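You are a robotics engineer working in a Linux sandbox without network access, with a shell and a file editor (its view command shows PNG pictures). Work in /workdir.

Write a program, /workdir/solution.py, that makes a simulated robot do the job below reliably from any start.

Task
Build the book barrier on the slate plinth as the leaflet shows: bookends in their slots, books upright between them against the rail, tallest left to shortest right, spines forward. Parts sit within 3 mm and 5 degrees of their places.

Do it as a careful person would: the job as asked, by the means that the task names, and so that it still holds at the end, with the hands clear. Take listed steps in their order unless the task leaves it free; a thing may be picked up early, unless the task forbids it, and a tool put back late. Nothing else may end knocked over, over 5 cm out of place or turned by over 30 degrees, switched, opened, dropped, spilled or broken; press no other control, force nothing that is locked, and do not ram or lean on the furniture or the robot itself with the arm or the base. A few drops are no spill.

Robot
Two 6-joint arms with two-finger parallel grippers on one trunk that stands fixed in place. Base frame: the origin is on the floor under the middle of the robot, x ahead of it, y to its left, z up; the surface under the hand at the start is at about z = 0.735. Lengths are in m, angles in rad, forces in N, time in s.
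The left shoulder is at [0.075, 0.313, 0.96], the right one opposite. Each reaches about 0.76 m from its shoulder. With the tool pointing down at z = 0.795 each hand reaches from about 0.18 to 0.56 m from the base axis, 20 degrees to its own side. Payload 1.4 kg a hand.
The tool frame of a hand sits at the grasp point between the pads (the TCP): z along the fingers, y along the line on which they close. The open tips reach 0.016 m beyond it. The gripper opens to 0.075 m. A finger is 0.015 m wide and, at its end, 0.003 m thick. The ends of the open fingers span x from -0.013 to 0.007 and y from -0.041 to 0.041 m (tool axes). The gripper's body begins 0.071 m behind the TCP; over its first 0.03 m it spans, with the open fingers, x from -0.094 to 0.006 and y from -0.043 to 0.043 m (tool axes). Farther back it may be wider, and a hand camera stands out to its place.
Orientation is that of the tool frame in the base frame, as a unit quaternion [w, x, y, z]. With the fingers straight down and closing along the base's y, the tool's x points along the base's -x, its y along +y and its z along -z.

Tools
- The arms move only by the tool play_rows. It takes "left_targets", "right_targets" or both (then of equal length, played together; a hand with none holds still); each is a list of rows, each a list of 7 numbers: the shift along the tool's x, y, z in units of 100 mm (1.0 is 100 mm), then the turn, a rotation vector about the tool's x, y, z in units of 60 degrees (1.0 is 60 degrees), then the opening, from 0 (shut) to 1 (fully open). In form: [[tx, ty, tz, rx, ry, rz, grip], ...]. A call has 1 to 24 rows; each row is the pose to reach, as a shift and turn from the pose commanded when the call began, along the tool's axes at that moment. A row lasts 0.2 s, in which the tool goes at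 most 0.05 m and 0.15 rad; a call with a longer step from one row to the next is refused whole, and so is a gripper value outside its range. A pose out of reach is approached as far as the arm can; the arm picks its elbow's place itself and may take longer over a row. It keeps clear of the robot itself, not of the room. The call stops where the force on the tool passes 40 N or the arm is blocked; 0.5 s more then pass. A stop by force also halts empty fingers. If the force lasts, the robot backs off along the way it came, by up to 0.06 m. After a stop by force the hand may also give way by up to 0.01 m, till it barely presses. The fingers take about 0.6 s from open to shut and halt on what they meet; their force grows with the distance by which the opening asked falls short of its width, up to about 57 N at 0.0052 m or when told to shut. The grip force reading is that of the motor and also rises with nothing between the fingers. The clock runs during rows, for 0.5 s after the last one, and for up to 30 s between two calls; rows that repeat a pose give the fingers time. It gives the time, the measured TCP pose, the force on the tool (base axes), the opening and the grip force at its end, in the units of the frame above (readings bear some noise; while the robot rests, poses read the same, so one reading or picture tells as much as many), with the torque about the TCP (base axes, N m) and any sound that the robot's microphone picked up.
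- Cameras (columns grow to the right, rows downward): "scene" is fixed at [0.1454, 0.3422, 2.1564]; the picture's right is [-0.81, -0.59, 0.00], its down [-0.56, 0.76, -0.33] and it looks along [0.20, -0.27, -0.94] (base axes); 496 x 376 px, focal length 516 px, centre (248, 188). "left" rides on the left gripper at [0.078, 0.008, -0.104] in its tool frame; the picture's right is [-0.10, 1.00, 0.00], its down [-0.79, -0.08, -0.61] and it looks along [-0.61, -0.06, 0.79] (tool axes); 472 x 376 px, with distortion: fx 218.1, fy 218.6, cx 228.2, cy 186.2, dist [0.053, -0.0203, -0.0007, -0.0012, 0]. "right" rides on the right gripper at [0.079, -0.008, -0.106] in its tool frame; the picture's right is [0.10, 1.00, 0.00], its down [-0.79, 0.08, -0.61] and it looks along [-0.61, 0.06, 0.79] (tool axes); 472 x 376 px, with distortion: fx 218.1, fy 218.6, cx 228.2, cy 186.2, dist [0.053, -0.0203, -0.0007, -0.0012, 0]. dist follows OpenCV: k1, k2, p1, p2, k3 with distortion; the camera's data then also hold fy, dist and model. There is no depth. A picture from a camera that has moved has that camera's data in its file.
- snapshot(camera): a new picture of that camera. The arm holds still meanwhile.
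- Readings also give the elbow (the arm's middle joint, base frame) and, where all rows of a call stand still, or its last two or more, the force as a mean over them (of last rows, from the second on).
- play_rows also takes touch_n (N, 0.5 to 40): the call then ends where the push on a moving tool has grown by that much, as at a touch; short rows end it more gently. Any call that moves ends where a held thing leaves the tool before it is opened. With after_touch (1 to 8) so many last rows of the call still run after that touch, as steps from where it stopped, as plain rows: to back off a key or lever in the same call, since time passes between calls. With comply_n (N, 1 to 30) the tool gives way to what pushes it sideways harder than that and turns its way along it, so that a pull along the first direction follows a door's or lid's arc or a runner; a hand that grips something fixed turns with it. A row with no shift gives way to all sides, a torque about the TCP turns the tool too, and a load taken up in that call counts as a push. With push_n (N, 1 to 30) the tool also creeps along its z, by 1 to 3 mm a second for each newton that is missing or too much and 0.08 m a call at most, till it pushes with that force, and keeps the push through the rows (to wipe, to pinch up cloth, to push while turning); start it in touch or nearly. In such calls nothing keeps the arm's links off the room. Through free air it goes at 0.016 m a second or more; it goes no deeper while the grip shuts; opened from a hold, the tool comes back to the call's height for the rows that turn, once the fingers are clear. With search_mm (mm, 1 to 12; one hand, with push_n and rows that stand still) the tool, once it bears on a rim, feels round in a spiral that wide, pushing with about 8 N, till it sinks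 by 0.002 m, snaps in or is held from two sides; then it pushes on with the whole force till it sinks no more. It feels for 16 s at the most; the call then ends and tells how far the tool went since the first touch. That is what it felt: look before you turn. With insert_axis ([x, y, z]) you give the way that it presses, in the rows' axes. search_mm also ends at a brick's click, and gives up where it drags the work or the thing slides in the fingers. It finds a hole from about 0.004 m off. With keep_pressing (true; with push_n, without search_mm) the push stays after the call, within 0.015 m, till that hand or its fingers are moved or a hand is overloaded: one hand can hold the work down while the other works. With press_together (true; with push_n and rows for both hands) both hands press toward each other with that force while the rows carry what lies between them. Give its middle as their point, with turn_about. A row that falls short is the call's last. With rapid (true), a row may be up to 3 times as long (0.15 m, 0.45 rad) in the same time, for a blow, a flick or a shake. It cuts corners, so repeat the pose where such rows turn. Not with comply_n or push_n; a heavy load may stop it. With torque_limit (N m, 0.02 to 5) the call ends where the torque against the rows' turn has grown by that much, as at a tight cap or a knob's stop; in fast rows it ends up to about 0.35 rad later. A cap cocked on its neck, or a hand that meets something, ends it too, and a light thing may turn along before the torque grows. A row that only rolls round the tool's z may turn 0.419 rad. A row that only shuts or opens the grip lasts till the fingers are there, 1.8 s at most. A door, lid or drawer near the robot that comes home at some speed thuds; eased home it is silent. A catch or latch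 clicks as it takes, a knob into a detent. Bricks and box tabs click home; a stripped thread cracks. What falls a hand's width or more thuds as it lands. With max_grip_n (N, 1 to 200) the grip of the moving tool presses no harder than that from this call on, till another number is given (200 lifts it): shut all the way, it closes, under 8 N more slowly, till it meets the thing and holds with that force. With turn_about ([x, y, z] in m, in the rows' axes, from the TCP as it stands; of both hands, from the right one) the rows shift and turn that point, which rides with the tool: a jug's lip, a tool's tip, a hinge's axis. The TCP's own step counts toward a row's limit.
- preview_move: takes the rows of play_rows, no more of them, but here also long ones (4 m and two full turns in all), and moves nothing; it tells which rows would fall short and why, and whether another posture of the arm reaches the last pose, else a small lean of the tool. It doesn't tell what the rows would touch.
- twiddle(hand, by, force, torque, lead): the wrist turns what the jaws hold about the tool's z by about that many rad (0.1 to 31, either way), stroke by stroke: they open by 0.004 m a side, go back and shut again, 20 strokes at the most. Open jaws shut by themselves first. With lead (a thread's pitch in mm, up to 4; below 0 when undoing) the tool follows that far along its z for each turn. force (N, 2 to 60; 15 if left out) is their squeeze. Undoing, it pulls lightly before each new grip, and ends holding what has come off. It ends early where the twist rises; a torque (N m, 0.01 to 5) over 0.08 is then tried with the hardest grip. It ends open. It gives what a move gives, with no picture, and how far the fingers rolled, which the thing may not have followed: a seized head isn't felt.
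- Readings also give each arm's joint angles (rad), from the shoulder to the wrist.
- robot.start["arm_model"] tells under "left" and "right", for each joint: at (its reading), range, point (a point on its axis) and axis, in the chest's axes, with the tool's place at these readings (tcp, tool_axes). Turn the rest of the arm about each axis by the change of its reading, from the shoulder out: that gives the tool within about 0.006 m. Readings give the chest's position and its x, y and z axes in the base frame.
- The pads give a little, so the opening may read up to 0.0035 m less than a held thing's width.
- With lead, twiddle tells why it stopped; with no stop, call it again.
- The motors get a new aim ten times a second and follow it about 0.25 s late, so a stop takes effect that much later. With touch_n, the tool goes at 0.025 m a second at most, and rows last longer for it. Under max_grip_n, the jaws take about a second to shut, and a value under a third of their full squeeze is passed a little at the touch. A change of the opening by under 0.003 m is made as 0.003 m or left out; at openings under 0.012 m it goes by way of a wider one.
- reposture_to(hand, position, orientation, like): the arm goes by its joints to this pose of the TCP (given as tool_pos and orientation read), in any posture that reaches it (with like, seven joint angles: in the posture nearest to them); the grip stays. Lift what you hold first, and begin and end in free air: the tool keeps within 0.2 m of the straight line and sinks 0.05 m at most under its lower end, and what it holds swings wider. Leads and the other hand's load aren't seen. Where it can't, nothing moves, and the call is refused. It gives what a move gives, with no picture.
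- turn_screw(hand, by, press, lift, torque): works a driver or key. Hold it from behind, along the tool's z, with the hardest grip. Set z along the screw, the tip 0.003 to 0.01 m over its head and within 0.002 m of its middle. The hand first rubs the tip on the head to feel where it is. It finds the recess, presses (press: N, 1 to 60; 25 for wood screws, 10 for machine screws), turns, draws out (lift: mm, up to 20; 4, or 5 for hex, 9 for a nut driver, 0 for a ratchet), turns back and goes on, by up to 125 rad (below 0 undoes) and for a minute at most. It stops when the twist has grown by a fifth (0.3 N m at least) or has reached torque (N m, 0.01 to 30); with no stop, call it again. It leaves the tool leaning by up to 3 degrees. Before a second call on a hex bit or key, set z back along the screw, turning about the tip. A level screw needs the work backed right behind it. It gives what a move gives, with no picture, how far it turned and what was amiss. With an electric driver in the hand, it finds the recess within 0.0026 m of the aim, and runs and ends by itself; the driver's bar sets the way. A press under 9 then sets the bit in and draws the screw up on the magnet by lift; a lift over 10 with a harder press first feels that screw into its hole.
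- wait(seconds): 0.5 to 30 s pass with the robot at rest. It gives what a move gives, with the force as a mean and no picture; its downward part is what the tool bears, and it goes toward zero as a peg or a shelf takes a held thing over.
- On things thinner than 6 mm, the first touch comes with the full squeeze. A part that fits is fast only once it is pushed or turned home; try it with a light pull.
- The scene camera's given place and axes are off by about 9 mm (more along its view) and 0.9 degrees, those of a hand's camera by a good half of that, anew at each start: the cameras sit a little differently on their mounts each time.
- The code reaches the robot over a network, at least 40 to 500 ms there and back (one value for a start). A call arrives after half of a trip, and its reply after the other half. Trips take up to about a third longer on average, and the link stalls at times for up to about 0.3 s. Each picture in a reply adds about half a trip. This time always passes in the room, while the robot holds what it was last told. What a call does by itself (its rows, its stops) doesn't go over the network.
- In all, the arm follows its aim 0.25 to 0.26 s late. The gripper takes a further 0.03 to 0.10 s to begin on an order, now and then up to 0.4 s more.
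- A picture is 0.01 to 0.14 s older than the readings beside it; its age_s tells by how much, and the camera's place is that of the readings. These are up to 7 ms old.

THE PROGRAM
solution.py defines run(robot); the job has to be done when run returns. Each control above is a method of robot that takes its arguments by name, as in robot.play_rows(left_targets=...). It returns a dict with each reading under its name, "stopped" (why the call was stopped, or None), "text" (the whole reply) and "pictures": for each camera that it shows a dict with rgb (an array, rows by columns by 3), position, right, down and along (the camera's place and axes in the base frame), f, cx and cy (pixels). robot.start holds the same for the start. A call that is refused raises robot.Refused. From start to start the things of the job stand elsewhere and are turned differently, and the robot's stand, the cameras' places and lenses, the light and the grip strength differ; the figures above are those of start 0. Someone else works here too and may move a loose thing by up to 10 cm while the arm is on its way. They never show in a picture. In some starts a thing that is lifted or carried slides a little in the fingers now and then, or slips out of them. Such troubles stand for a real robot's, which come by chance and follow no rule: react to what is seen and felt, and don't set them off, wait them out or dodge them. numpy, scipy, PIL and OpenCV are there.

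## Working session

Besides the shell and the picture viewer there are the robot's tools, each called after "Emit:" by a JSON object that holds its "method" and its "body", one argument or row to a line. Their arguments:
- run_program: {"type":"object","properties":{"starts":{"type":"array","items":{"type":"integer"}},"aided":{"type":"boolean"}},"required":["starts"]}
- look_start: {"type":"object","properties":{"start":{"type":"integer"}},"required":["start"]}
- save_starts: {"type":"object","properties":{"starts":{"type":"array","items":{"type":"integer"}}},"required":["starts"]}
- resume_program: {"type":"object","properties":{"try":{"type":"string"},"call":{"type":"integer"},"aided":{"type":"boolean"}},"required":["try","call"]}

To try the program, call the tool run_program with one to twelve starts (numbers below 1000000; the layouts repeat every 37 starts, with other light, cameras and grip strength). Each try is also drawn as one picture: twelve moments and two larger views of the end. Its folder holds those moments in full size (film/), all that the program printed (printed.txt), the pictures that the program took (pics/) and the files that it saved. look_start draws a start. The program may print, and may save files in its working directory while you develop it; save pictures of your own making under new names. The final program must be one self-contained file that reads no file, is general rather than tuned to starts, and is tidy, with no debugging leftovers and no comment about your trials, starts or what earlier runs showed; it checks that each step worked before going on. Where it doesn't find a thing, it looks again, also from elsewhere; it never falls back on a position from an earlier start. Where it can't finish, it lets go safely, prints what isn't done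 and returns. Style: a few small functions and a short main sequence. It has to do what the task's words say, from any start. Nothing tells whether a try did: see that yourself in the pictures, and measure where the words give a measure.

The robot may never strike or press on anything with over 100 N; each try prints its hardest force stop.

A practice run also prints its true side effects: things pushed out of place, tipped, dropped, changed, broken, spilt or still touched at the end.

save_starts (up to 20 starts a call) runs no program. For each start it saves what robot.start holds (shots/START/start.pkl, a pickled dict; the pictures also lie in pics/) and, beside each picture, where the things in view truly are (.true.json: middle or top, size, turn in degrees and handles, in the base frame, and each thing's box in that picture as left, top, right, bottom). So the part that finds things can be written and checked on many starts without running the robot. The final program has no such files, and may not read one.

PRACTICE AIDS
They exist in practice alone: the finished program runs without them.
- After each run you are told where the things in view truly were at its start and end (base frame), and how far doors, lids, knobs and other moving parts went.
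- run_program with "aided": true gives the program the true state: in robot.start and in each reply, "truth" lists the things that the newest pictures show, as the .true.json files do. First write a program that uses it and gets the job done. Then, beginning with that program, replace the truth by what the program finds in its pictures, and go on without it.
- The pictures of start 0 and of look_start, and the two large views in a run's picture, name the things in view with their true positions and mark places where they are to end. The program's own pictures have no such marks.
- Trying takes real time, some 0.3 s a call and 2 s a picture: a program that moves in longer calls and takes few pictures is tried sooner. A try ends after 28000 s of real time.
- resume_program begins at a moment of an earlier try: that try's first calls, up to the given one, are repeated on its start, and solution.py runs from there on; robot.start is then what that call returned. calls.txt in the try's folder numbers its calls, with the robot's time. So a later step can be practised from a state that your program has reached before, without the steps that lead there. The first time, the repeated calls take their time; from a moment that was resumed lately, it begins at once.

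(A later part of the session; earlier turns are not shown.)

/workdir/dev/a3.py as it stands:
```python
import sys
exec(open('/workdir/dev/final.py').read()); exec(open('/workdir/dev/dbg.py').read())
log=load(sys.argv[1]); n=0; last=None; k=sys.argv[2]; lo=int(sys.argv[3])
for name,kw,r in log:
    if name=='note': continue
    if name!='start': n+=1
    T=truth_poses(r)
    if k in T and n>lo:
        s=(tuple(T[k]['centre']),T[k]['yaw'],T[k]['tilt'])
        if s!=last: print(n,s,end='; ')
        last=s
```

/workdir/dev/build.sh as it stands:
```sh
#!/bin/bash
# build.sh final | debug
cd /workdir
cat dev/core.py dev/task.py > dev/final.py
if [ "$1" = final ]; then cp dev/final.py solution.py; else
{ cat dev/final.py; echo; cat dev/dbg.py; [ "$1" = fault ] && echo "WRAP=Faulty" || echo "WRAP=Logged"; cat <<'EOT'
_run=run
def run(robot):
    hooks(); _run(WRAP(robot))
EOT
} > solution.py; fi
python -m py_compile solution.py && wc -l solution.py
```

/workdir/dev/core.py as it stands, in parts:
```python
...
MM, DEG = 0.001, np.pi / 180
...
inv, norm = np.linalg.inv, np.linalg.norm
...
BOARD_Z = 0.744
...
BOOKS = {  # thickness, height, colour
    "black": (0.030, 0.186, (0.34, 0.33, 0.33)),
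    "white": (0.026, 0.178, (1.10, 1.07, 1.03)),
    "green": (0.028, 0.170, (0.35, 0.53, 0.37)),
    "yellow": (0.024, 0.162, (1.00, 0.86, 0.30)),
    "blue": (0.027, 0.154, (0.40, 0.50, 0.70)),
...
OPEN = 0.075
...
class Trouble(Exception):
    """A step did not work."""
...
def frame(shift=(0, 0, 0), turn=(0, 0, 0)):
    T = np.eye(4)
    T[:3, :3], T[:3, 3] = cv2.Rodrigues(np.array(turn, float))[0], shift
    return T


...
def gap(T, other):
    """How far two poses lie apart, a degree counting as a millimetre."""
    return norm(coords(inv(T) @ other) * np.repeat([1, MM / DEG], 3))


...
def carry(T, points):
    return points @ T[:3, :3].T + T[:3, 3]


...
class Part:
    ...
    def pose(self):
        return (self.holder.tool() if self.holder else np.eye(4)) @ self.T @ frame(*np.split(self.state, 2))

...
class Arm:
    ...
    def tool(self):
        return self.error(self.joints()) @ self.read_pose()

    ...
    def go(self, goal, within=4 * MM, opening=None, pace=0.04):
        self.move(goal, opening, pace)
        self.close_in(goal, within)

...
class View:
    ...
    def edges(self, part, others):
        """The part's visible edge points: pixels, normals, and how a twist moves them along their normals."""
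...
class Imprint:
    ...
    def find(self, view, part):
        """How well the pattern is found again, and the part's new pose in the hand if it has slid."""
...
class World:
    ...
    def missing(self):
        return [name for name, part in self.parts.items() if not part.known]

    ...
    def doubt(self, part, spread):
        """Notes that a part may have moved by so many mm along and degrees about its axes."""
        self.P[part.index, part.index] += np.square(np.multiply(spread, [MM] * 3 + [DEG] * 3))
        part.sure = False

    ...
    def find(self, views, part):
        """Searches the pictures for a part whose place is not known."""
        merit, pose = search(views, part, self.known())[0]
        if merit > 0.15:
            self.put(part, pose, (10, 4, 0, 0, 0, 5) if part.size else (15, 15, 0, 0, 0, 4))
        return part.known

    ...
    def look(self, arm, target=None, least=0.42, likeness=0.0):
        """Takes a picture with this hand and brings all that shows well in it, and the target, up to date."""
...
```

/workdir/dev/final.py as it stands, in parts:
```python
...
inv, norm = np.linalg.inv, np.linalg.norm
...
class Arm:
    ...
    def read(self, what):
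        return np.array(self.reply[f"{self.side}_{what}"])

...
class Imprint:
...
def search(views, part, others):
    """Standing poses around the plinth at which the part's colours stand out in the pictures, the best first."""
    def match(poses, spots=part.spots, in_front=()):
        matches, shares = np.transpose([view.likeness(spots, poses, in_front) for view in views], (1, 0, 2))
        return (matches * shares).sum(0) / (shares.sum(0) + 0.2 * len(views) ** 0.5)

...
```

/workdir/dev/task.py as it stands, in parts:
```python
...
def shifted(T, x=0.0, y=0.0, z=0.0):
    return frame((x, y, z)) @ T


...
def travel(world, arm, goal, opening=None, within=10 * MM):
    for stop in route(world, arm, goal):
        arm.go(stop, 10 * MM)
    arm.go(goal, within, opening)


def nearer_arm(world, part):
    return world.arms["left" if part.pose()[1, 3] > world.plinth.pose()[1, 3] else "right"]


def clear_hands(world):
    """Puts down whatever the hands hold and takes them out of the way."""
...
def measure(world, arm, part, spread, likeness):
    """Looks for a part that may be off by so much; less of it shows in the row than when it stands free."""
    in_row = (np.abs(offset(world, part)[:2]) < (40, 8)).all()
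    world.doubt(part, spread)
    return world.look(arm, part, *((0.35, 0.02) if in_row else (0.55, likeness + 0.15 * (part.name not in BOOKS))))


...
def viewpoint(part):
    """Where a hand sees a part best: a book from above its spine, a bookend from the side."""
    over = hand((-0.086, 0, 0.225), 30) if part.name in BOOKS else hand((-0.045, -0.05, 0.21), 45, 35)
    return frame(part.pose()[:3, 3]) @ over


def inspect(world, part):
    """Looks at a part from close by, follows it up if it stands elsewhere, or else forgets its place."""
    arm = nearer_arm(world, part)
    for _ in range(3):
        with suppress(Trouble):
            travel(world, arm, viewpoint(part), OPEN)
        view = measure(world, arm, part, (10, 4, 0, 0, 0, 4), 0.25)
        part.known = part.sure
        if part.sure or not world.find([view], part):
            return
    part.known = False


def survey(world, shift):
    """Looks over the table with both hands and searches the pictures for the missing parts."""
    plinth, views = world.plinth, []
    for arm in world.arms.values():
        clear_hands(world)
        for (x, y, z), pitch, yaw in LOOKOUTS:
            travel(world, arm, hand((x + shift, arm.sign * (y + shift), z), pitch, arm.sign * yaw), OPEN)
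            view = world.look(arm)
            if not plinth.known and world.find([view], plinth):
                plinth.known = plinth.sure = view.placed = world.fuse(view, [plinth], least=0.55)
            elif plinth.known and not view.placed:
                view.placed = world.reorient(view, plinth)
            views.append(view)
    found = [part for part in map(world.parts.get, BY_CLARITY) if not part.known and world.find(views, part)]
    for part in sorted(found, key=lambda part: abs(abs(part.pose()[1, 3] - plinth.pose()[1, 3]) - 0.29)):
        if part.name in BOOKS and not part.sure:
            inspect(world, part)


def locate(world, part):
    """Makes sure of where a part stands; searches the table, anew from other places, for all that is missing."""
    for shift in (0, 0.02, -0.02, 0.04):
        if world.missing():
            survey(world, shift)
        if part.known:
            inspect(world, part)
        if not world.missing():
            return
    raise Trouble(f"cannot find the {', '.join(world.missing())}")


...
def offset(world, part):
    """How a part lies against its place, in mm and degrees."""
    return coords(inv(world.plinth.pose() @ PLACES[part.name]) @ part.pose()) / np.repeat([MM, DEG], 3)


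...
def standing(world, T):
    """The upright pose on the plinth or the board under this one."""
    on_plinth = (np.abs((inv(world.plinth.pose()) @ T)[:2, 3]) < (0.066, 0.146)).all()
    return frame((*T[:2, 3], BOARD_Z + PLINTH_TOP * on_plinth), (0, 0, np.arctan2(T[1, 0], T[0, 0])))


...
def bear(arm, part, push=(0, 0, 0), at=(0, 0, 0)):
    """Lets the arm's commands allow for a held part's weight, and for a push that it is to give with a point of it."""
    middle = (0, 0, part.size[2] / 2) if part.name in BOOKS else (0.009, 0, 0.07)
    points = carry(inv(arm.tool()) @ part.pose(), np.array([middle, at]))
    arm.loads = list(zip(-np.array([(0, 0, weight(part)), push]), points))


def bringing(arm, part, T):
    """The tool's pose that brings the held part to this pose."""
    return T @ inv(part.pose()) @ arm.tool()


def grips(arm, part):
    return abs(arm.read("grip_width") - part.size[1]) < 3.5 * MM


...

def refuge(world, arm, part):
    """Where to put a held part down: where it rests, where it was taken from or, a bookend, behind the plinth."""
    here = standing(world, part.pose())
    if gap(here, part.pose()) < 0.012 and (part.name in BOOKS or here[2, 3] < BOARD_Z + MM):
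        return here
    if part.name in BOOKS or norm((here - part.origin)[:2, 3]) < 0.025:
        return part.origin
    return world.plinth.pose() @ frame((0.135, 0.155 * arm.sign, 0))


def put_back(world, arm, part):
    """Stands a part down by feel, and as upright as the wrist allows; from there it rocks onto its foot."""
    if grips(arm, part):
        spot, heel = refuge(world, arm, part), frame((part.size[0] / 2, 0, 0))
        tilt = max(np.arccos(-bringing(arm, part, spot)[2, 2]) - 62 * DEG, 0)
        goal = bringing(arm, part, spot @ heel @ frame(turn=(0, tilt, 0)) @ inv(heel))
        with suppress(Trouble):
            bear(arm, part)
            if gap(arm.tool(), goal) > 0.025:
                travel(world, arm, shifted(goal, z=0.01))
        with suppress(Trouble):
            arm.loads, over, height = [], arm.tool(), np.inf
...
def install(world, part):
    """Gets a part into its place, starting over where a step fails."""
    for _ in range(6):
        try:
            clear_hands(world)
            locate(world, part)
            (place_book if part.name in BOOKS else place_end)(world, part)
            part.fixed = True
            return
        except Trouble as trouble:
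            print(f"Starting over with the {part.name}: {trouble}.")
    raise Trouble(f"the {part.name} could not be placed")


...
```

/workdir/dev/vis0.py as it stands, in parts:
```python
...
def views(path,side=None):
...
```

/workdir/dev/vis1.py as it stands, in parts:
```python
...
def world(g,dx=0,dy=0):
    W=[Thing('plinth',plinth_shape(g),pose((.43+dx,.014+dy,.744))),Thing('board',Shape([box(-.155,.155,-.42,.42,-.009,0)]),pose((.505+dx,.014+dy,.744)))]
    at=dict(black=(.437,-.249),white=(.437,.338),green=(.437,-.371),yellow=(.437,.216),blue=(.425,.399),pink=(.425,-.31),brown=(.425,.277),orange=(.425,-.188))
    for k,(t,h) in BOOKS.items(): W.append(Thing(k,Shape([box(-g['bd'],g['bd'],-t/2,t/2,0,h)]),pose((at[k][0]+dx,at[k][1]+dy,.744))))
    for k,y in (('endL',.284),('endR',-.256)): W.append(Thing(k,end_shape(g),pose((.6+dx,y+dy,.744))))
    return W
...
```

```bash
cd /workdir && sed -n 152,200p runs/035_start74/notes.txt | cut -c1-220
```

```text
#83 look left placed=False lefd:71/0.85/0.89?
      off left bookend [129.8  33.7  62.1   0.1   1.8   0.1]
      left bookend: est [127.6 153.  155.6] rot [0.1 1.8 0.1]  true [125. 152. 152.] yaw 0.0 tilt 2  diff [2.6 1.  3.6]
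FAULT open rows 0 3 of 11
#84 l at [ 450.8  153.9 1003.9] err [17.7 -4.9 26.8] [-2.4 -6.2  0.2] F [ 0.2  0.3 -0.1] g 0.0
      imprint 0.25 SLID [ 44.8  -0.  -35.1  -0.  -16.2   0. ]
!! bring the left bookend has slipped in the fingers
!! insert the left bookend has slipped in the fingers
PRINT Starting over with the left bookend: the left bookend has slipped in the fingers.
>> put_back left bookend
>> let_go left bookend
#86 l at [ 450.   154.4 1003.3]  F [ 0.8  0.1 -0.2] g 0.0339
#87 l at [ 301.6  376.5 1029.8] err [ 1.6 -3.5 -0.2] [-0.1  0.4  0. ] F [ 1.3 -0.2 -2.1] g 0.0749
>> inspect left bookend
#88 l at [398.6  97.1 976.8] err [ 2.9 -0.2 -1.2] [-0.5  0.3 -0.2] F [-2.4  2.3 -1.4] g 0.0749
#89 look left placed=True plih:34/0.84/0.47 whie:108/0.76/0.49 yelw:114/0.81/0.57 blue:76/0.84/0.38 bron:72/0.77/0.48 lefd:100/0.21/0.03?
      off left bookend [26.6 14.4 13.   0.   0.   0.2]
      left bookend: est [ 21.8 133.8 106.5] rot [0.  0.  0.2]  true [116. 152.  82.] yaw 0.0 tilt 0  diff [-94.2 -18.2  24.5]
      search left bookend [(0.64, 0.605, 0.194), (0.62, 0.653, 0.216), (0.58, 0.539, 0.165)]
#90 l at [563.5 142.6 953.5] err [ 3.2 -1.6 -0.5] [-0.3 -0.4  0.2] F [-2.2  0.4 -0.9] g 0.0749
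#91 look left placed=True yelw:23/0.82/0.04 lefd:106/0.56/0.79
      left bookend: est [156.4 182.5  82.5] rot [ 0.   0.  -2.7]  true [116. 152.  82.] yaw 0.0 tilt 0  diff [40.4 30.5  0.5]
>> grip_end left bookend
#92 l at [555.9 197.1 941.1] err [ 0.8 -0.3 -2.4] [-0.1  0.3  0.2] F [ 1.4 -0.2  0.6] g 0.0749
#93 l at [559.2 196.  926. ] err [ 4.  -1.3 12. ] [-0.8 -1.4  0.1] F [-0.5 -0.5  1.4] g 0.0749
#94 l at [554.8 197.6 910.6] err [-0.4  0.2 -3.4] [-0.1  0.2 -0.1] F [ 0.7 -0.4  0.2] g 0.0749
#95 look left placed=False lefd:36/0.54/0.26?
      left bookend: est [156.4 182.5  82.5] rot [ 0.   0.  -2.7]  true [116. 153.  83.] yaw 0.0 tilt 0  diff [40.4 29.5 -0.5]
!! grip_end the left bookend is not where it was
PRINT Starting over with the left bookend: the left bookend is not where it was.
#96 l at [555.1 197.  959.9] err [ 0.5 -0.6 -3.1] [-0.2  0.5 -0.2] F [ 0.1 -0.5  0.6] g 0.0749
#97 l at [ 299.4  380.5 1029.9] err [-0.6  0.5 -0.1] [-0.2  0.3  0.1] F [-0.1 -0.7 -0.8] g 0.0749
>> inspect left bookend
#98 l at [530.2 147.1 963.5] err [0.1 0.7 0.4] [-0.4 -0.1 -0.1] F [-1.7  0.2  0.1] g 0.0749
#99 l at [529.7 146.7 956. ] err [-0.5  0.2  2. ] [-0.4  0.1 -0.1] F [-2.1  2.7 -1. ] g 0.0749
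#100 look left placed=True whie:27/0.80/0.08 yelw:80/0.76/0.43 lefd:106/0.56/0.81
      left bookend: est [157.9 173.7  82.5] rot [ 0.   0.  -0.9]  true [116. 152.  82.] yaw 0.0 tilt 0  diff [41.9 21.7  0.5]
>> grip_end left bookend
#101 l at [556.1 186.5 935.6] err [-0.6 -1.4 -2.4] [-0.1  0.3  0.2] F [1.2 0.1 0.1] g 0.0749
#102 l at [556.9 187.1 918.8] err [ 0.2 -0.8  4.8] [-0.3 -0.7  0.2] F [-0.6 -0.8  0.5] g 0.0749
#103 l at [556.1 188.6 911.8] err [-0.5  0.7 -2.2] [ 0.1  0.2 -0.1] F [ 2.2 -1.1 -0.2] g 0.0749
#104 look left placed=False lefd:91/0.40/0.32?
      left bookend: est [157.9 173.7  82.5] rot [ 0.   0.  -0.9]  true [116. 152.  82.] yaw 0.0 tilt 0  diff [41.9 21.7  0.5]
!! grip_end the left bookend is not where it was
PRINT Starting over with the left bookend: the left bookend is not where it was.
#105 l at [554.2 186.9 958.5] err [-1.  -0.3 -4.5] [ 0.1  0.4 -0.1] F [ 0.4 -0.1 -0.1] g 0.0749
#106 l at [ 300.4  379.6 1029.4] err [ 0.4 -0.4 -0.6] [0.  0.  0.1] F [0.6 0.4 1. ] g 0.0749
>> inspect left bookend
#107 l at [528.3 138.7 962.7] err [-3.3  1.  -0.2] [-0.4  0.2 -0.4] F [-3.8  2.6 -1.2] g 0.0749
```

```bash
cd /workdir && ls runs | cut -c1-3 | sort | uniq -c | tail -14 | tr '\n' ' '; cat > dev/a20.py <<'EOF'
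import re,glob,sys,numpy as np
rows=[]
for p in sorted(glob.glob('runs/0[23]*_start*/notes.txt')):
    b=int(p.split('/')[1][:3])
    if b<24: continue
    L=open(p).read().splitlines(); ctx=None; first=False
    for i,l in enumerate(L):
        m=re.match(r'>> (\w+) ?(.*)',l)
        if m: ctx,name=m[1],m[2]; continue
        if ' look ' in l and ctx in('inspect','grip_end','grip_book') and name:
            key=name[:3]+name[-1]
            m=re.search(key+r':(\d+)/([\d.]+)/([\d.]+)(\??)',l)
            if not m: continue
            d=None
            for k in L[i+1:i+4]:
                q=re.match(r'\s+'+name+r': est .* true \[(.*?)\].*tilt (\d+)\s+diff \[(.*)\]',k)
                if q: d=np.array(q[3].split(),float); tr=np.array(q[1].split(),float); break
            if d is None: continue
            rows.append(('end' if 'bookend' in name else 'book',ctx,int(m[1]),float(m[2]),float(m[3]),m[4]=='',np.linalg.norm(d[:2]),abs(tr[1])<125 and abs(tr[0])<45,p,i+1,name))
for kind in('end','book'):
  for ctx in('inspect','grip_end','grip_book'):
    R=[r for r in rows if r[0]==kind and r[1]==ctx and not r[7]]
    if not R: continue
    good=np.array([r[2:5] for r in R if r[6]<8 and r[5]]); 
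    print(kind,ctx,len(good),'fit pct',np.percentile(good[:,1],[0,1,5,50]).round(2),'match',np.percentile(good[:,2],[0,1,5,50]).round(2),'n',np.percentile(good[:,0],[0,1,5,50]))
    for r in R:
        if r[6]>=8 and r[5]: print('   false accept',r[2:5],round(r[6]),r[8][5:-10],r[9],r[10])
    print('   rejected though near:',[(r[2:5],round(r[6]),r[8][5:-10]) for r in R if r[6]<8 and not r[5]][:8])
EOF
python dev/a20.py
```

```text
      2 022       2 023       6 024      12 025      12 026      12 027      12 028      12 029       1 030      12 031       1 032       1 033       1 034      12 035 end inspect 275 fit pct [0.59 0.68 0.75 0.89] match [0.55 0.56 0.66 0.85] n [ 28.    38.48  67.   104.  ]
   false accept (23, 0.63, 0.5) 183 025_start12 919 right bookend
   false accept (20, 0.6, 0.4) 184 025_start12 933 right bookend
   false accept (18, 0.68, 0.31) 194 025_start12 947 right bookend
   false accept (12, 0.74, 0.22) 198 025_start12 960 right bookend
   false accept (16, 0.76, 0.41) 193 025_start12 977 right bookend
   false accept (100, 0.87, 0.79) 8 027_start31 892 right bookend
   false accept (69, 0.58, 0.85) 9 027_start39 42 left bookend
   false accept (106, 0.56, 0.79) 51 035_start74 172 left bookend
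   false accept (106, 0.56, 0.81) 47 035_start74 187 left bookend
   false accept (109, 0.59, 0.84) 49 035_start74 202 left bookend
   rejected though near: [((68, 0.93, 0.55), 5, '027_start36'), ((69, 0.91, 0.46), 3, '027_start36'), ((106, 0.36, 0.7), 1, '031_start0')]
end grip_end 253 fit pct [0.68 0.72 0.8  0.91] match [0.49 0.6  0.63 0.73] n [79.   79.52 81.6  85.  ]
   false accept (123, 0.76, 0.61) 11 025_start17 49 left bookend
   false accept (130, 0.83, 0.63) 12 026_start23 47 left bookend
   false accept (123, 0.76, 0.68) 11 026_start26 54 left bookend
   rejected though near: [((90, 0.89, 0.54), 3, '027_start12'), ((83, 0.95, 0.47), 3, '027_start36'), ((83, 0.95, 0.43), 3, '027_start36'), ((84, 0.94, 0.47), 3, '027_start36'), ((82, 0.93, 0.46), 2, '027_start36'), ((83, 0.94, 0.44), 3, '027_start36'), ((84, 0.96, 0.45), 3, '027_start36'), ((15, 0.93, 0.51), 2, '027_start37')]
book inspect 773 fit pct [0.55 0.63 0.68 0.77] match [0.25 0.36 0.41 0.6 ] n [ 93.  96.  98. 109.]
   false accept (125, 0.66, 0.65) 37 028_start45 474 yellow
   rejected though near: [((120, 0.54, 0.34), 1, '025_start15'), ((110, 0.52, 0.44), 6, '026_start30'), ((145, 0.51, 0.45), 0, '026_start30'), ((110, 0.46, 0.5), 5, '026_start30'), ((108, 0.49, 0.48), 1, '026_start30'), ((143, 0.79, 0.23), 1, '029_start52'), ((140, 0.68, 0.22), 2, '029_start52'), ((112, 0.84, 0.24), 5, '029_start52')]
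book grip_book 562 fit pct [0.61 0.65 0.7  0.83] match [0.11 0.12 0.15 0.3 ] n [ 83.    85.61  91.   104.  ]
   rejected though near: []
```

```bash
cd /workdir && cat dev/t14.py; ls runs/035_start63/*.jpg | head -20 | tr '\n' ' '
```

```text
import sys
exec(open('/workdir/dev/core.py').read()); exec(open('/workdir/dev/task.py').read()); exec(open('/workdir/dev/dbg.py').read())
def cases(path):
    log=load(path); start=log[0][2]; W=World(Fake(start)); last={s:start for s in W.arms}; n=0; held=None
    for i,(name,kw,r) in enumerate(log[1:],1):
        if name!='note': n+=1
        if name=='snapshot':
            for s,a in W.arms.items(): a.reply=last[s]
            a=W.arms[kw['camera']]; pic=r['pictures'][kw['camera']]
            p=next((p for p in W.parts.values() if p.holder is a),None)
            noted=i+1<len(log) and log[i+1][0]=='note'
            if p and p.imprint and not noted and a.read('grip_width')>0.01:
                yield n,W,View(a,pic,W.arms.values()),p,truth_poses(r).get(p.name)
        elif name=='note':
            W.x[:]=kw['x']; W.P=kw['P'].astype(float); a.white=kw['white']
            for k,(T,h,known,sure) in kw['parts'].items():
                p=W.parts[k]; new=h and not p.holder
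                p.T,p.holder,p.known,p.sure=T,W.arms.get(h),known,sure
                if new: p.imprint=Imprint(View(a,pic,W.arms.values()),p)
        elif 'left_tool_pos' in r:
            for s in W.arms:
                if s+'_targets' in kw:
                    last[s]=r
                    if kw[s+'_targets'][-1][6]>0:
                        for p in W.parts.values():
                            if p.holder is W.arms[s]: p.holder=None
if __name__=='__main__':
  ims=[]
  for path in sys.argv[1:]:
    for n,W,v,p,t in cases(path):
        t0=time.time(); was=inv(v.arm.tool())@p.pose(); f,inside=p.imprint.find(v,p)
        if inside is not None: W.put(p,inside,(2,0.5,1,0.3,2,0.3),v.arm); ok=W.fuse(v,[p],least=0.3); f2=p.fit
        E=inv(W.plinth.pose())@p.pose(); c=carry(E,np.array([0,0,p.size[2]/2])); o=np.r_[layout(int(path.split('start')[1]))['plinth'],BOARD_Z]
        print(path[5:],n,p.name,f'found {f:.2f} in {time.time()-t0:.1f}s slid',None if inside is None else mmdeg(inv(was)@inside)[[0,2,4]],'diff',np.round((c-(np.array(t['centre'])-o))*1000),'fit',round(p.fit,2),'tilt',mmdeg(E)[4],t['tilt'])
        ims.append(draw(W,v,[p],s=1,text=f'{path[5:]} {n}'))
  sheet(ims,4,'/tmp/a.png')
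runs/035_start63/v004.jpg runs/035_start63/v006.jpg runs/035_start63/v008.jpg runs/035_start63/v010.jpg runs/035_start63/v012.jpg runs/035_start63/v014.jpg runs/035_start63/v016.jpg runs/035_start63/v018.jpg runs/035_start63/v020.jpg runs/035_start63/v022.jpg runs/035_start63/v025.jpg runs/035_start63/v029.jpg runs/035_start63/v034.jpg runs/035_start63/v050.jpg runs/035_start63/v054.jpg runs/035_start63/v058.jpg runs/035_start63/v060.jpg runs/035_start63/v062.jpg runs/035_start63/v064.jpg runs/035_start63/v066.jpg 
```

```bash
cd /workdir && python dev/t14.py runs/035_start63 runs/035_start62 runs/035_start66 runs/035_start68 runs/035_start61 runs/035_start67 runs/035_start70 runs/035_start71 runs/035_start72 runs/035_start75 2>&1 | cut -c1-200; sed -n 466,480p runs/028_start45/notes.txt | cut -c1-200
```

```text
035_start63 36 left bookend found 0.77 in 4.6s slid [-40.8 -23.1  12.5] diff [-6. -1.  0.] fit 0.63 tilt 7.3 0
035_start62 96 black found 0.89 in 0.3s slid [-6.6 -2.6  3.4] diff [ 2. -1.  1.] fit 0.91 tilt 35.0 35
035_start68 79 black found 0.75 in 5.5s slid [-19.8 -48.    4.4] diff [ 2.  2. -1.] fit 0.7 tilt 5.1 4
035_start67 303 white found 0.70 in 6.0s slid [-30.1 -56.9   4.2] diff [ 7.  2. -1.] fit 0.72 tilt 6.0 4
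035_start67 455 yellow found 0.45 in 5.4s slid [-32.2 -75.5   7. ] diff [ 4. -6. -6.] fit 0.39 tilt 4.9 3
035_start67 639 orange found 0.81 in 4.5s slid [-10.3 -27.3   4.3] diff [ 4.  0. -4.] fit 0.48 tilt 3.3 1
035_start71 83 black found 0.89 in 0.2s slid [-5.8 -2.1  3. ] diff [ 4. -0.  0.] fit 0.87 tilt 35.8 36
035_start75 287 yellow found 0.81 in 5.4s slid [-17.1 -21.    5.1] diff [ 1. -2. -3.] fit 0.92 tilt 2.1 1
#245 l at [418.3 260.  901.2] err [37.  -3.6 48.4] [ -0.8 -11.4   0.4] F [-4.5  0.3 12.3] g 0.0238
#246 l at [419.7 260.4 903.7] err [1.4 0.4 2.5] [ 0.1 -0.5  0.2] F [-0.2 -0.8  0. ] g 0.0238
>> let_go yellow
#247 l at [419.5 260.6 903.3]  F [0.7 0.2 0. ] g 0.0398
#248 l at [418.7 261.2 942.2] err [-0.8  0.6 -2.4] [0.1 0.4 0.1] F [-0.3  0.  -0.7] g 0.0398
#249 l at [ 299.9  379.7 1029.6] err [-0.1 -0.3 -0.4] [ 0.  -0.2  0.1] F [ 0.6  0.7 -0.8] g 0.0748
>> inspect yellow
#250 l at [404.6 260.  967.2] err [-0.4 -0.1 -1.8] [ 0.  -0.1  0. ] F [-1.7 -0.6 -1.8] g 0.0748
#251 look left placed=True plih:42/0.70/0.60 blak:123/0.59/0.55 whie:55/0.70/0.41 gren:24/0.81/0.05 yelw:125/0.66/0.65 blue:61/0.79/0.48 bron:116/0.86/0.62 lefd:102/0.76/0.66
      yellow: est [ 57.8 200.2  81. ] rot [0.  0.  0.9]  true [ 21. 199.  81.] yaw 1.0 tilt 0  diff [36.8  1.2 -0. ]
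#252 l at [396.8 259.4 922.8] err [ 1.  -0.4 -1.1] [ 0.   0.5 -0.2] F [1.4 0.4 0.4] g 0.0748
#253 l at [397.3 259.5 866.4] err [ 1.5 -0.3  2.4] [-0.1 -0.5 -0.2] F [0.8 0.1 0.9] g 0.0398
>> grip_book yellow
#254 look left placed=True plih:78/0.37/0.40 blak:86/0.16/0.57 yelw:143/0.47/0.45? blue:56/0.97/0.66 bron:138/0.55/0.61 lefd:125/0.85/0.67
      yellow: est [ 57.8 200.2  81. ] rot [0.  0.  0.9]  true [ 21. 199.  81.] yaw 1.0 tilt 0  diff [36.8  1.2 -0. ]
```

```bash
cd /workdir && sed -n 170,200p runs/035_start68/notes.txt | cut -c1-220; python dev/a3.py runs/035_start68 "black" 85 | tr ';' '\n' | head -20;  python dev/a3.py runs/035_start68 "orange" 85 | tr ';' '\n' | head
```

```text
      black: est [   9.9 -262.8   93. ] rot [0.  0.  0.6]  true [   9. -263.   93.] yaw 1.0 tilt 0  diff [0.9 0.2 0. ]
#96 r at [ 373.5 -203.2  852.2] err [-1.4 -1.9  0.2] [-0.   0.  -0.1] F [0.8 0.7 0.2] g 0.0458 head pan, tilt: [0.079, 1.112]
>> pick_up black
#97 r at [ 373.7 -203.   852.2]  F [-1.   0.   0.4] g 0.0297 head pan, tilt: [0.079, 1.112]
#98 look right placed=True plih:152/0.35/0.15 blak:70/0.68/0.27? gren:87/0.70/0.54 pink:133/0.87/0.55
      black: est [  10.1 -264.    92.6] rot [0.1 0.  0.6]  true [   9. -263.   93.] yaw 1.0 tilt 0  diff [ 1.1 -1.  -0.4]
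FAULT open rows 0 3 of 6
#99 r at [ 378.2 -201.2  871.7] err [4.7 1.2 3.8] [ 0.1 -1.1 -0.3] F [-0.2 -0.6 -0.1] g 0.0297 head pan, tilt: [0.079, 1.112]
      imprint 0.79 SLID [-14.3   0.  -19.9   0.    3.7   0. ]
#100 look right placed=True plih:150/0.36/0.13 blak:58/0.69/0.46? gren:74/0.77/0.67 pink:130/0.90/0.77
      black: est [   7.2 -263.6   92.1] rot [0.3 2.9 0.4]  true [   5. -263.   94.] yaw 1.0 tilt 1  diff [ 2.2 -0.6 -1.9]
>> bring black
!! bring the right arm finds no free way
PRINT Starting over with the black: the right arm finds no free way.
>> put_back black
#101 r at [ 380.7 -201.6  867.2] err [2.9 0.1 6.4] [ 0.5 -1.2 -0.2] F [-2.  -0.4  3.6] g 0.0297 head pan, tilt: [0.079, 1.112]
#102 r at [ 380.7 -201.4  866.8] err [2.9 0.3 9.6] [ 0.5 -1.2 -0.2] F [-3.7 -1.2  9. ] g 0.0297 head pan, tilt: [0.079, 1.112]
#103 r at [ 380.9 -200.8  867.4] err [0.2 0.6 0.6] [-0.1 -0.1 -0. ] F [-0.5 -1.3  0.7] g 0.0297 head pan, tilt: [0.079, 1.112]
>> let_go black
#104 r at [ 381.1 -201.3  867.6]  F [ 0.  -0.2  1. ] g 0.0458 head pan, tilt: [0.079, 1.112]
#105 r at [ 383.5 -203.2  993.2] err [ 2.4 -1.9 -4.5] [-0.1  0.4 -0.2] F [-0.2  0.3  0.3] g 0.0458 head pan, tilt: [0.079, 1.112]
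#106 r at [ 299.  -381.4 1028.4] err [-1.  -1.4 -1.6] [-0.1 -0.2 -0.2] F [ 0.  -0.2 -0.7] g 0.0748 head pan, tilt: [0.079, 1.112]
>> survey
#107 l at [ 339.    81.2 1017.9] err [-1.   1.2 -2.1] [-0.1 -0.4  0.1] F [-1.1  0.3 -0.5] g 0.075 head pan, tilt: [0.079, 1.112]
#108 look left placed=True plih:182/0.68/0.54 blak:86/0.80/0.38 whie:31/0.83/0.27 yelw:137/0.74/0.65 bron:103/0.79/0.52 lefd:71/0.88/0.80
#109 l at [ 399.6   40.7 1000.2] err [-0.4  0.7  0.2] [-0.5 -0.1 -0.2] F [-0.5  0.5 -0.2] g 0.075 head pan, tilt: [0.079, 1.112]
#110 look left placed=True plih:117/0.77/0.63 whie:46/0.72/0.40 yelw:137/0.84/0.57 bron:73/0.79/0.39 lefd:96/0.87/0.84
#111 l at [298.8 221.5 998.5] err [-1.2  1.5 -1.5] [ 0.  -0.2  0.2] F [ 0.2 -0.4  0.1] g 0.075 head pan, tilt: [0.079, 1.112]
#112 look left placed=True plih:192/0.65/0.55 whie:128/0.69/0.65 yelw:118/0.75/0.69 blue:101/0.70/0.64 bron:121/0.72/0.60 lefd:83/0.83/0.81 rigd:72/0.74/0.56
#113 l at [ 318.6  399.1 1029.2] err [-1.4 -0.9 -0.8] [ 0.3 -0.1  0.3] F [-0.2 -0.3  0.3] g 0.075 head pan, tilt: [0.079, 1.112]
#114 look left placed=True plih:99/0.61/0.42 blak:15/0.81/0.37 whie:119/0.77/0.66 yelw:79/0.82/0.66 blue:99/0.66/0.68 bron:98/0.67/0.58 lefd:62/0.84/0.80 rigd:61/0.67/0.54
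86 ((0.439, -0.199, 0.837), -89.0, 0)
 99 ((0.435, -0.199, 0.838), -89.0, 1)
 101 ((0.439, -0.199, 0.837), -90.0, 0)
 103 ((0.44, -0.199, 0.837), -90.0, 0)
 104 ((0.439, -0.199, 0.837), -90.0, 0)
 86 ((0.425, -0.067, 0.78), -114.0, 90)
 87 ((0.425, -0.067, 0.78), -111.0, 90)
 99 ((0.425, -0.067, 0.78), -109.0, 90)
 101 ((0.425, -0.067, 0.78), -110.0, 90)
 102 ((0.425, -0.067, 0.78), -117.0, 90)
 103 ((0.425, -0.067, 0.78), -109.0, 90)
 104 ((0.425, -0.067, 0.78), -111.0, 90)
 
```

```bash
cd /workdir && sed -n 1128,1156p runs/035_start75/notes.txt | cut -c1-220; sed -n 322,336p runs/035_start66/notes.txt | cut -c1-220
```

```text
>> pick_up right bookend
#580 r at [ 663.8 -258.   900. ]  F [ 1.5 -0.1 -0.4] g 0.0179
#581 look right placed=False rigd:100/0.84/0.83?
      right bookend: est [ 169.3 -272.4   84.2] rot [ 0.1 -0.   0.3]  true [ 170. -270.   83.] yaw 0.0 tilt 0  diff [-0.7 -2.4  1.2]
FAULT weak 3.5516583136313162
#582 r at [ 663.5 -259.7  909.8] err [-0.4 -2.  -7.3] [-0.   0.8 -0.3] F [-2.4  0.3 -7. ] g 0.0179
      imprint 0.87 SLID [ 9.9  0.  -2.9 -0.  -3.5 -0. ]
#583 look right placed=False rigd:101/0.87/0.83?
      right bookend: est [ 173.6 -274.4   91. ] rot [ 0.1 -2.7 -0. ]  true [ 172. -271.   88.] yaw 0.0 tilt 3  diff [ 1.6 -3.4  3. ]
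>> insert right bookend
>> bring right bookend
#584 r at [ 663.9 -260.8  927.3] err [ 0.4 -1.2 -1.7] [ 0.2  0.  -0.2] F [-0.7 -0.4 -5.8] g 0.0179
      imprint 0.87 SLID [ 0.9  0.  -1.3 -0.  -0.6 -0. ]
#585 look right placed=False rigd:101/0.88/0.84?
      right bookend: est [ 174.8 -275.3  107.7] rot [ 0.2 -3.3 -0.2]  true [ 173. -272.  104.] yaw 0.0 tilt 4  diff [ 1.8 -3.3  3.7]
#586 r at [ 630.7 -261.   966.1] err [139.1  -0.8  37.1] [  0.5 -11.8  -0.3] F [3.1 0.6 0.9] g 0.0 stopped in row 5 (right hand): the held thing left the tool; the commanded pose is now the measured one
!! bring stopped in row 5 (right hand): the held thing left the tool; the commanded pose is now the measured one
!! insert stopped in row 5 (right hand): the held thing left the tool; the commanded pose is now the measured one
PRINT Starting over with the right bookend: stopped in row 5 (right hand): the held thing left the tool; the commanded pose is now the measured one.
>> put_back right bookend
>> let_go right bookend
#587 r at [ 630.8 -261.9  965.2]  F [ 0.2  0.6 -0.4] g 0.0339
#588 r at [ 299.9 -380.3 1029.7] err [-0.1 -0.3 -0.3] [-0.1 -0.1 -0.2] F [-1.   1.3 -2. ] g 0.0745
>> inspect right bookend
#589 r at [ 591.2 -313.6  954.7] err [-2.7 -3.8  0.7] [-0.1  0.  -0.9] F [-1.8  0.1 -0.5] g 0.0745
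#590 look right placed=True plih:48/0.49/0.24 bron:9/0.77/0.00 orae:40/0.55/0.39 rigd:113/0.24/0.33?
      right bookend: est [ 160.3 -274.5   82.5] rot [ 0.   0.  -0.4]  true [ 154. -191.   16.] yaw 0.0 tilt 95  diff [  6.3 -83.5  66.5]
      search right bookend [(0.36, 0.6, -0.283), (0.33, 0.529, -0.33), (0.02, 0.513, -0.183)]
#591 r at [ 555.2 -333.2  951.5] err [ 0.4 -0.4 -2.5] [-0.2  0.3 -0.2] F [0.9 0.3 0.7] g 0.0745
      imprint 0.96 
#174 look left placed=True blak:20/0.84/0.45 whie:72/0.69/0.50? yelw:98/0.75/0.44 blue:50/0.92/0.44 bron:49/0.83/0.43 lefd:31/0.72/0.83
      white: est [  8.5 325.3 276.6] rot [ 0.   0.1 -0.3]  true [  5. 325. 276.] yaw 0.0 tilt 0  diff [3.5 0.3 0.6]
#175 l at [ 355.2  200.5 1041.1] err [-0.   0.7  1. ] [-0.2 -0.1 -0.2] F [-1.   0.9 -4.3] g 0.0256
      imprint 0.96 
#176 look left placed=True plih:29/0.86/0.71 blak:94/0.59/0.28 whie:70/0.79/0.41? yelw:43/0.62/0.65 blue:56/0.70/0.43 bron:46/0.83/0.56 lefd:64/0.63/0.50 rigd:20/0.74/0.73
      white: est [-13.2 183.7 278.4] rot [-0.1 -0.2 -0.4]  true [-16. 184. 278.] yaw 0.0 tilt 0  diff [ 2.8 -0.3  0.4]
FAULT open rows 0 4 of 5
#177 l at [ 364.6  198.1 1106.1] err [ 9.4 -1.8 18. ] [-1.7 -4.5  0.2] F [-0.1  0.4 -0.3] g 0.0
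      imprint 0.23 SLID [ 13.7   0.  -20.9   0.   -9.1  -0. ]
!! bring the white has slipped in the fingers
PRINT Starting over with the white: the white has slipped in the fingers.
>> put_back white
>> let_go white
#179 l at [ 364.8  198.1 1106.2]  F [0.8 0.3 0.2] g 0.042
```

```bash
cd /workdir && cp dev/core.py dev/core_035.py && cp dev/task.py dev/task_035.py && python - <<'EOF'
s=open('dev/task.py').read()
def rep(a,b):
    global s
    assert s.count(a)==1,(s.count(a),a)
    s=s.replace(a,b)
rep('''    """Looks for a part that may be off by so much; less of it shows in the row than when it stands free."""
    in_row = (np.abs(offset(world, part)[:2]) < (40, 8)).all()
    world.doubt(part, spread)
    return world.look(arm, part, *((0.35, 0.02) if in_row else (0.55, likeness + 0.15 * (part.name not in BOOKS))))
''','''    """Looks for a part that may be off by so much, and forgets its place if it is not there."""
    bounds = (0.55, likeness) if part.name in BOOKS else (0.65, likeness + 0.15)
    if (np.abs(offset(world, part)[:2]) < (40, 8)).all():  # less of it shows in the row
        bounds = (0.35, 0.02)
    world.doubt(part, spread)
    view = world.look(arm, part, *bounds)
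    part.known = part.sure
    return view
''')
rep('''    arm = nearer_arm(world, part)
    for _ in range(3):
        with suppress(Trouble):
            travel(world, arm, viewpoint(part), OPEN)
        view = measure(world, arm, part, (10, 4, 0, 0, 0, 4), 0.25)
        part.known = part.sure
        if part.sure or not world.find([view], part):
''','''    arm, views = nearer_arm(world, part), []
    for _ in range(3):
        with suppress(Trouble):
            travel(world, arm, viewpoint(part), OPEN)
        views.append(measure(world, arm, part, (10, 4, 0, 0, 0, 4), 0.25))
        if part.sure or not world.find(views, part):
''')
rep('''def locate(world, part):
    """Makes sure of where a part stands; searches the table, anew from other places, for all that is missing."""
    for shift in (0, 0.02, -0.02, 0.04):
        if world.missing():
            survey(world, shift)
        if part.known:
            inspect(world, part)
        if not world.missing():
            return
    raise Trouble(f"cannot find the {', '.join(world.missing())}")
''','''def locate(world, part, shift):
    """Searches the table for all that is missing, and makes sure of where this part stands."""
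    if world.missing():
        survey(world, shift)
    if part.known:
        inspect(world, part)
    if world.missing():
        raise Trouble(f"cannot find the {', '.join(world.missing())}")
''')
rep('''    """Looks over the table with both hands and searches the pictures for the missing parts."""''',
    '''    """Looks over the table with both hands, from lookouts shifted by so much, and searches for the missing parts."""''')
rep('''def refuge(world, arm, part):
    """Where to put a held part down: where it rests, where it was taken from or, a bookend, behind the plinth."""
    here = standing(world, part.pose())
    if gap(here, part.pose()) < 0.012 and (part.name in BOOKS or here[2, 3] < BOARD_Z + MM):
        return here
    if part.name in BOOKS or norm((here - part.origin)[:2, 3]) < 0.025:
        return part.origin
    return world.plinth.pose() @ frame((0.135, 0.155 * arm.sign, 0))


def put_back(world, arm, part):
    """Stands a part down by feel, and as upright as the wrist allows; from there it rocks onto its foot."""
    if grips(arm, part):
        spot, heel = refuge(world, arm, part), frame((part.size[0] / 2, 0, 0))
        tilt = max(np.arccos(-bringing(arm, part, spot)[2, 2]) - 62 * DEG, 0)
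        goal = bringing(arm, part, spot @ heel @ frame(turn=(0, tilt, 0)) @ inv(heel))
        with suppress(Trouble):
            bear(arm, part)
            if gap(arm.tool(), goal) > 0.025:
                travel(world, arm, shifted(goal, z=0.01))
''','''def grounded(world, part):
    """Whether a held part is so low and upright that it can be stood down where it is."""
    T, floor = part.pose(), standing(world, part.pose())[2, 3] if part.name in BOOKS else BOARD_Z
    return carry(T, part.edges[:, :3])[:, 2].min() < floor + 0.01 and T[2, 2] > np.cos(18 * DEG)


def carry_back(world, arm, part):
    """Takes a held part to where it came from or, a bookend, behind the plinth; as upright as the wrist allows."""
    spot, heel = part.origin, frame((part.size[0] / 2, 0, 0))
    if part.name not in BOOKS and norm((part.pose() - spot)[:2, 3]) > 0.025:
        spot = world.plinth.pose() @ frame((0.135, 0.155 * arm.sign, 0))
    tilt = max(np.arccos(-bringing(arm, part, spot)[2, 2]) - 62 * DEG, 0)
    bear(arm, part)
    travel(world, arm, bringing(arm, part, shifted(spot, z=0.01) @ heel @ frame(turn=(0, tilt, 0)) @ inv(heel)))


def put_back(world, arm, part):
    """Stands a part down by feel, if it is still in the fingers, and lets it go."""
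    if grips(arm, part):
        with suppress(Trouble):
            if not grounded(world, part):
                carry_back(world, arm, part)
''')
rep('''    for _ in range(6):
        try:
            clear_hands(world)
            locate(world, part)
''','''    for shift in (0, 0.02, -0.02, 0.04) * 3:
        try:
            clear_hands(world)
            locate(world, part, shift)
''')
open('dev/task.py','w').write(s)
EOF
grep -n "def grounded" -A32 dev/task.py
```

```text
239:def grounded(world, part):
240-    """Whether a held part is so low and upright that it can be stood down where it is."""
241-    T, floor = part.pose(), standing(world, part.pose())[2, 3] if part.name in BOOKS else BOARD_Z
242-    return carry(T, part.edges[:, :3])[:, 2].min() < floor + 0.01 and T[2, 2] > np.cos(18 * DEG)
243-
244-
245-def carry_back(world, arm, part):
246-    """Takes a held part to where it came from or, a bookend, behind the plinth; as upright as the wrist allows."""
247-    spot, heel = part.origin, frame((part.size[0] / 2, 0, 0))
248-    if part.name not in BOOKS and norm((part.pose() - spot)[:2, 3]) > 0.025:
249-        spot = world.plinth.pose() @ frame((0.135, 0.155 * arm.sign, 0))
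250-    tilt = max(np.arccos(-bringing(arm, part, spot)[2, 2]) - 62 * DEG, 0)
251-    bear(arm, part)
252-    travel(world, arm, bringing(arm, part, shifted(spot, z=0.01) @ heel @ frame(turn=(0, tilt, 0)) @ inv(heel)))
253-
254-
255-def put_back(world, arm, part):
256-    """Stands a part down by feel, if it is still in the fingers, and lets it go."""
257-    if grips(arm, part):
258-        with suppress(Trouble):
259-            if not grounded(world, part):
260-                carry_back(world, arm, part)
261-        with suppress(Trouble):
262-            arm.loads, over, height = [], arm.tool(), np.inf
263-            while arm.tool()[2, 3] < height - 2 * MM:
264-                height = arm.tool()[2, 3]
265-                arm.move(raised(over, height - 0.01), pace=0.01)
266-            arm.move(arm.tool(), pace=0.01)
267-    let_go(world, arm, part)
268-
269-
270-# ---------------------------------------------------------------- books
271-
```

```bash
cd /workdir && dev/build.sh debug
```

```text
1347 solution.py
```

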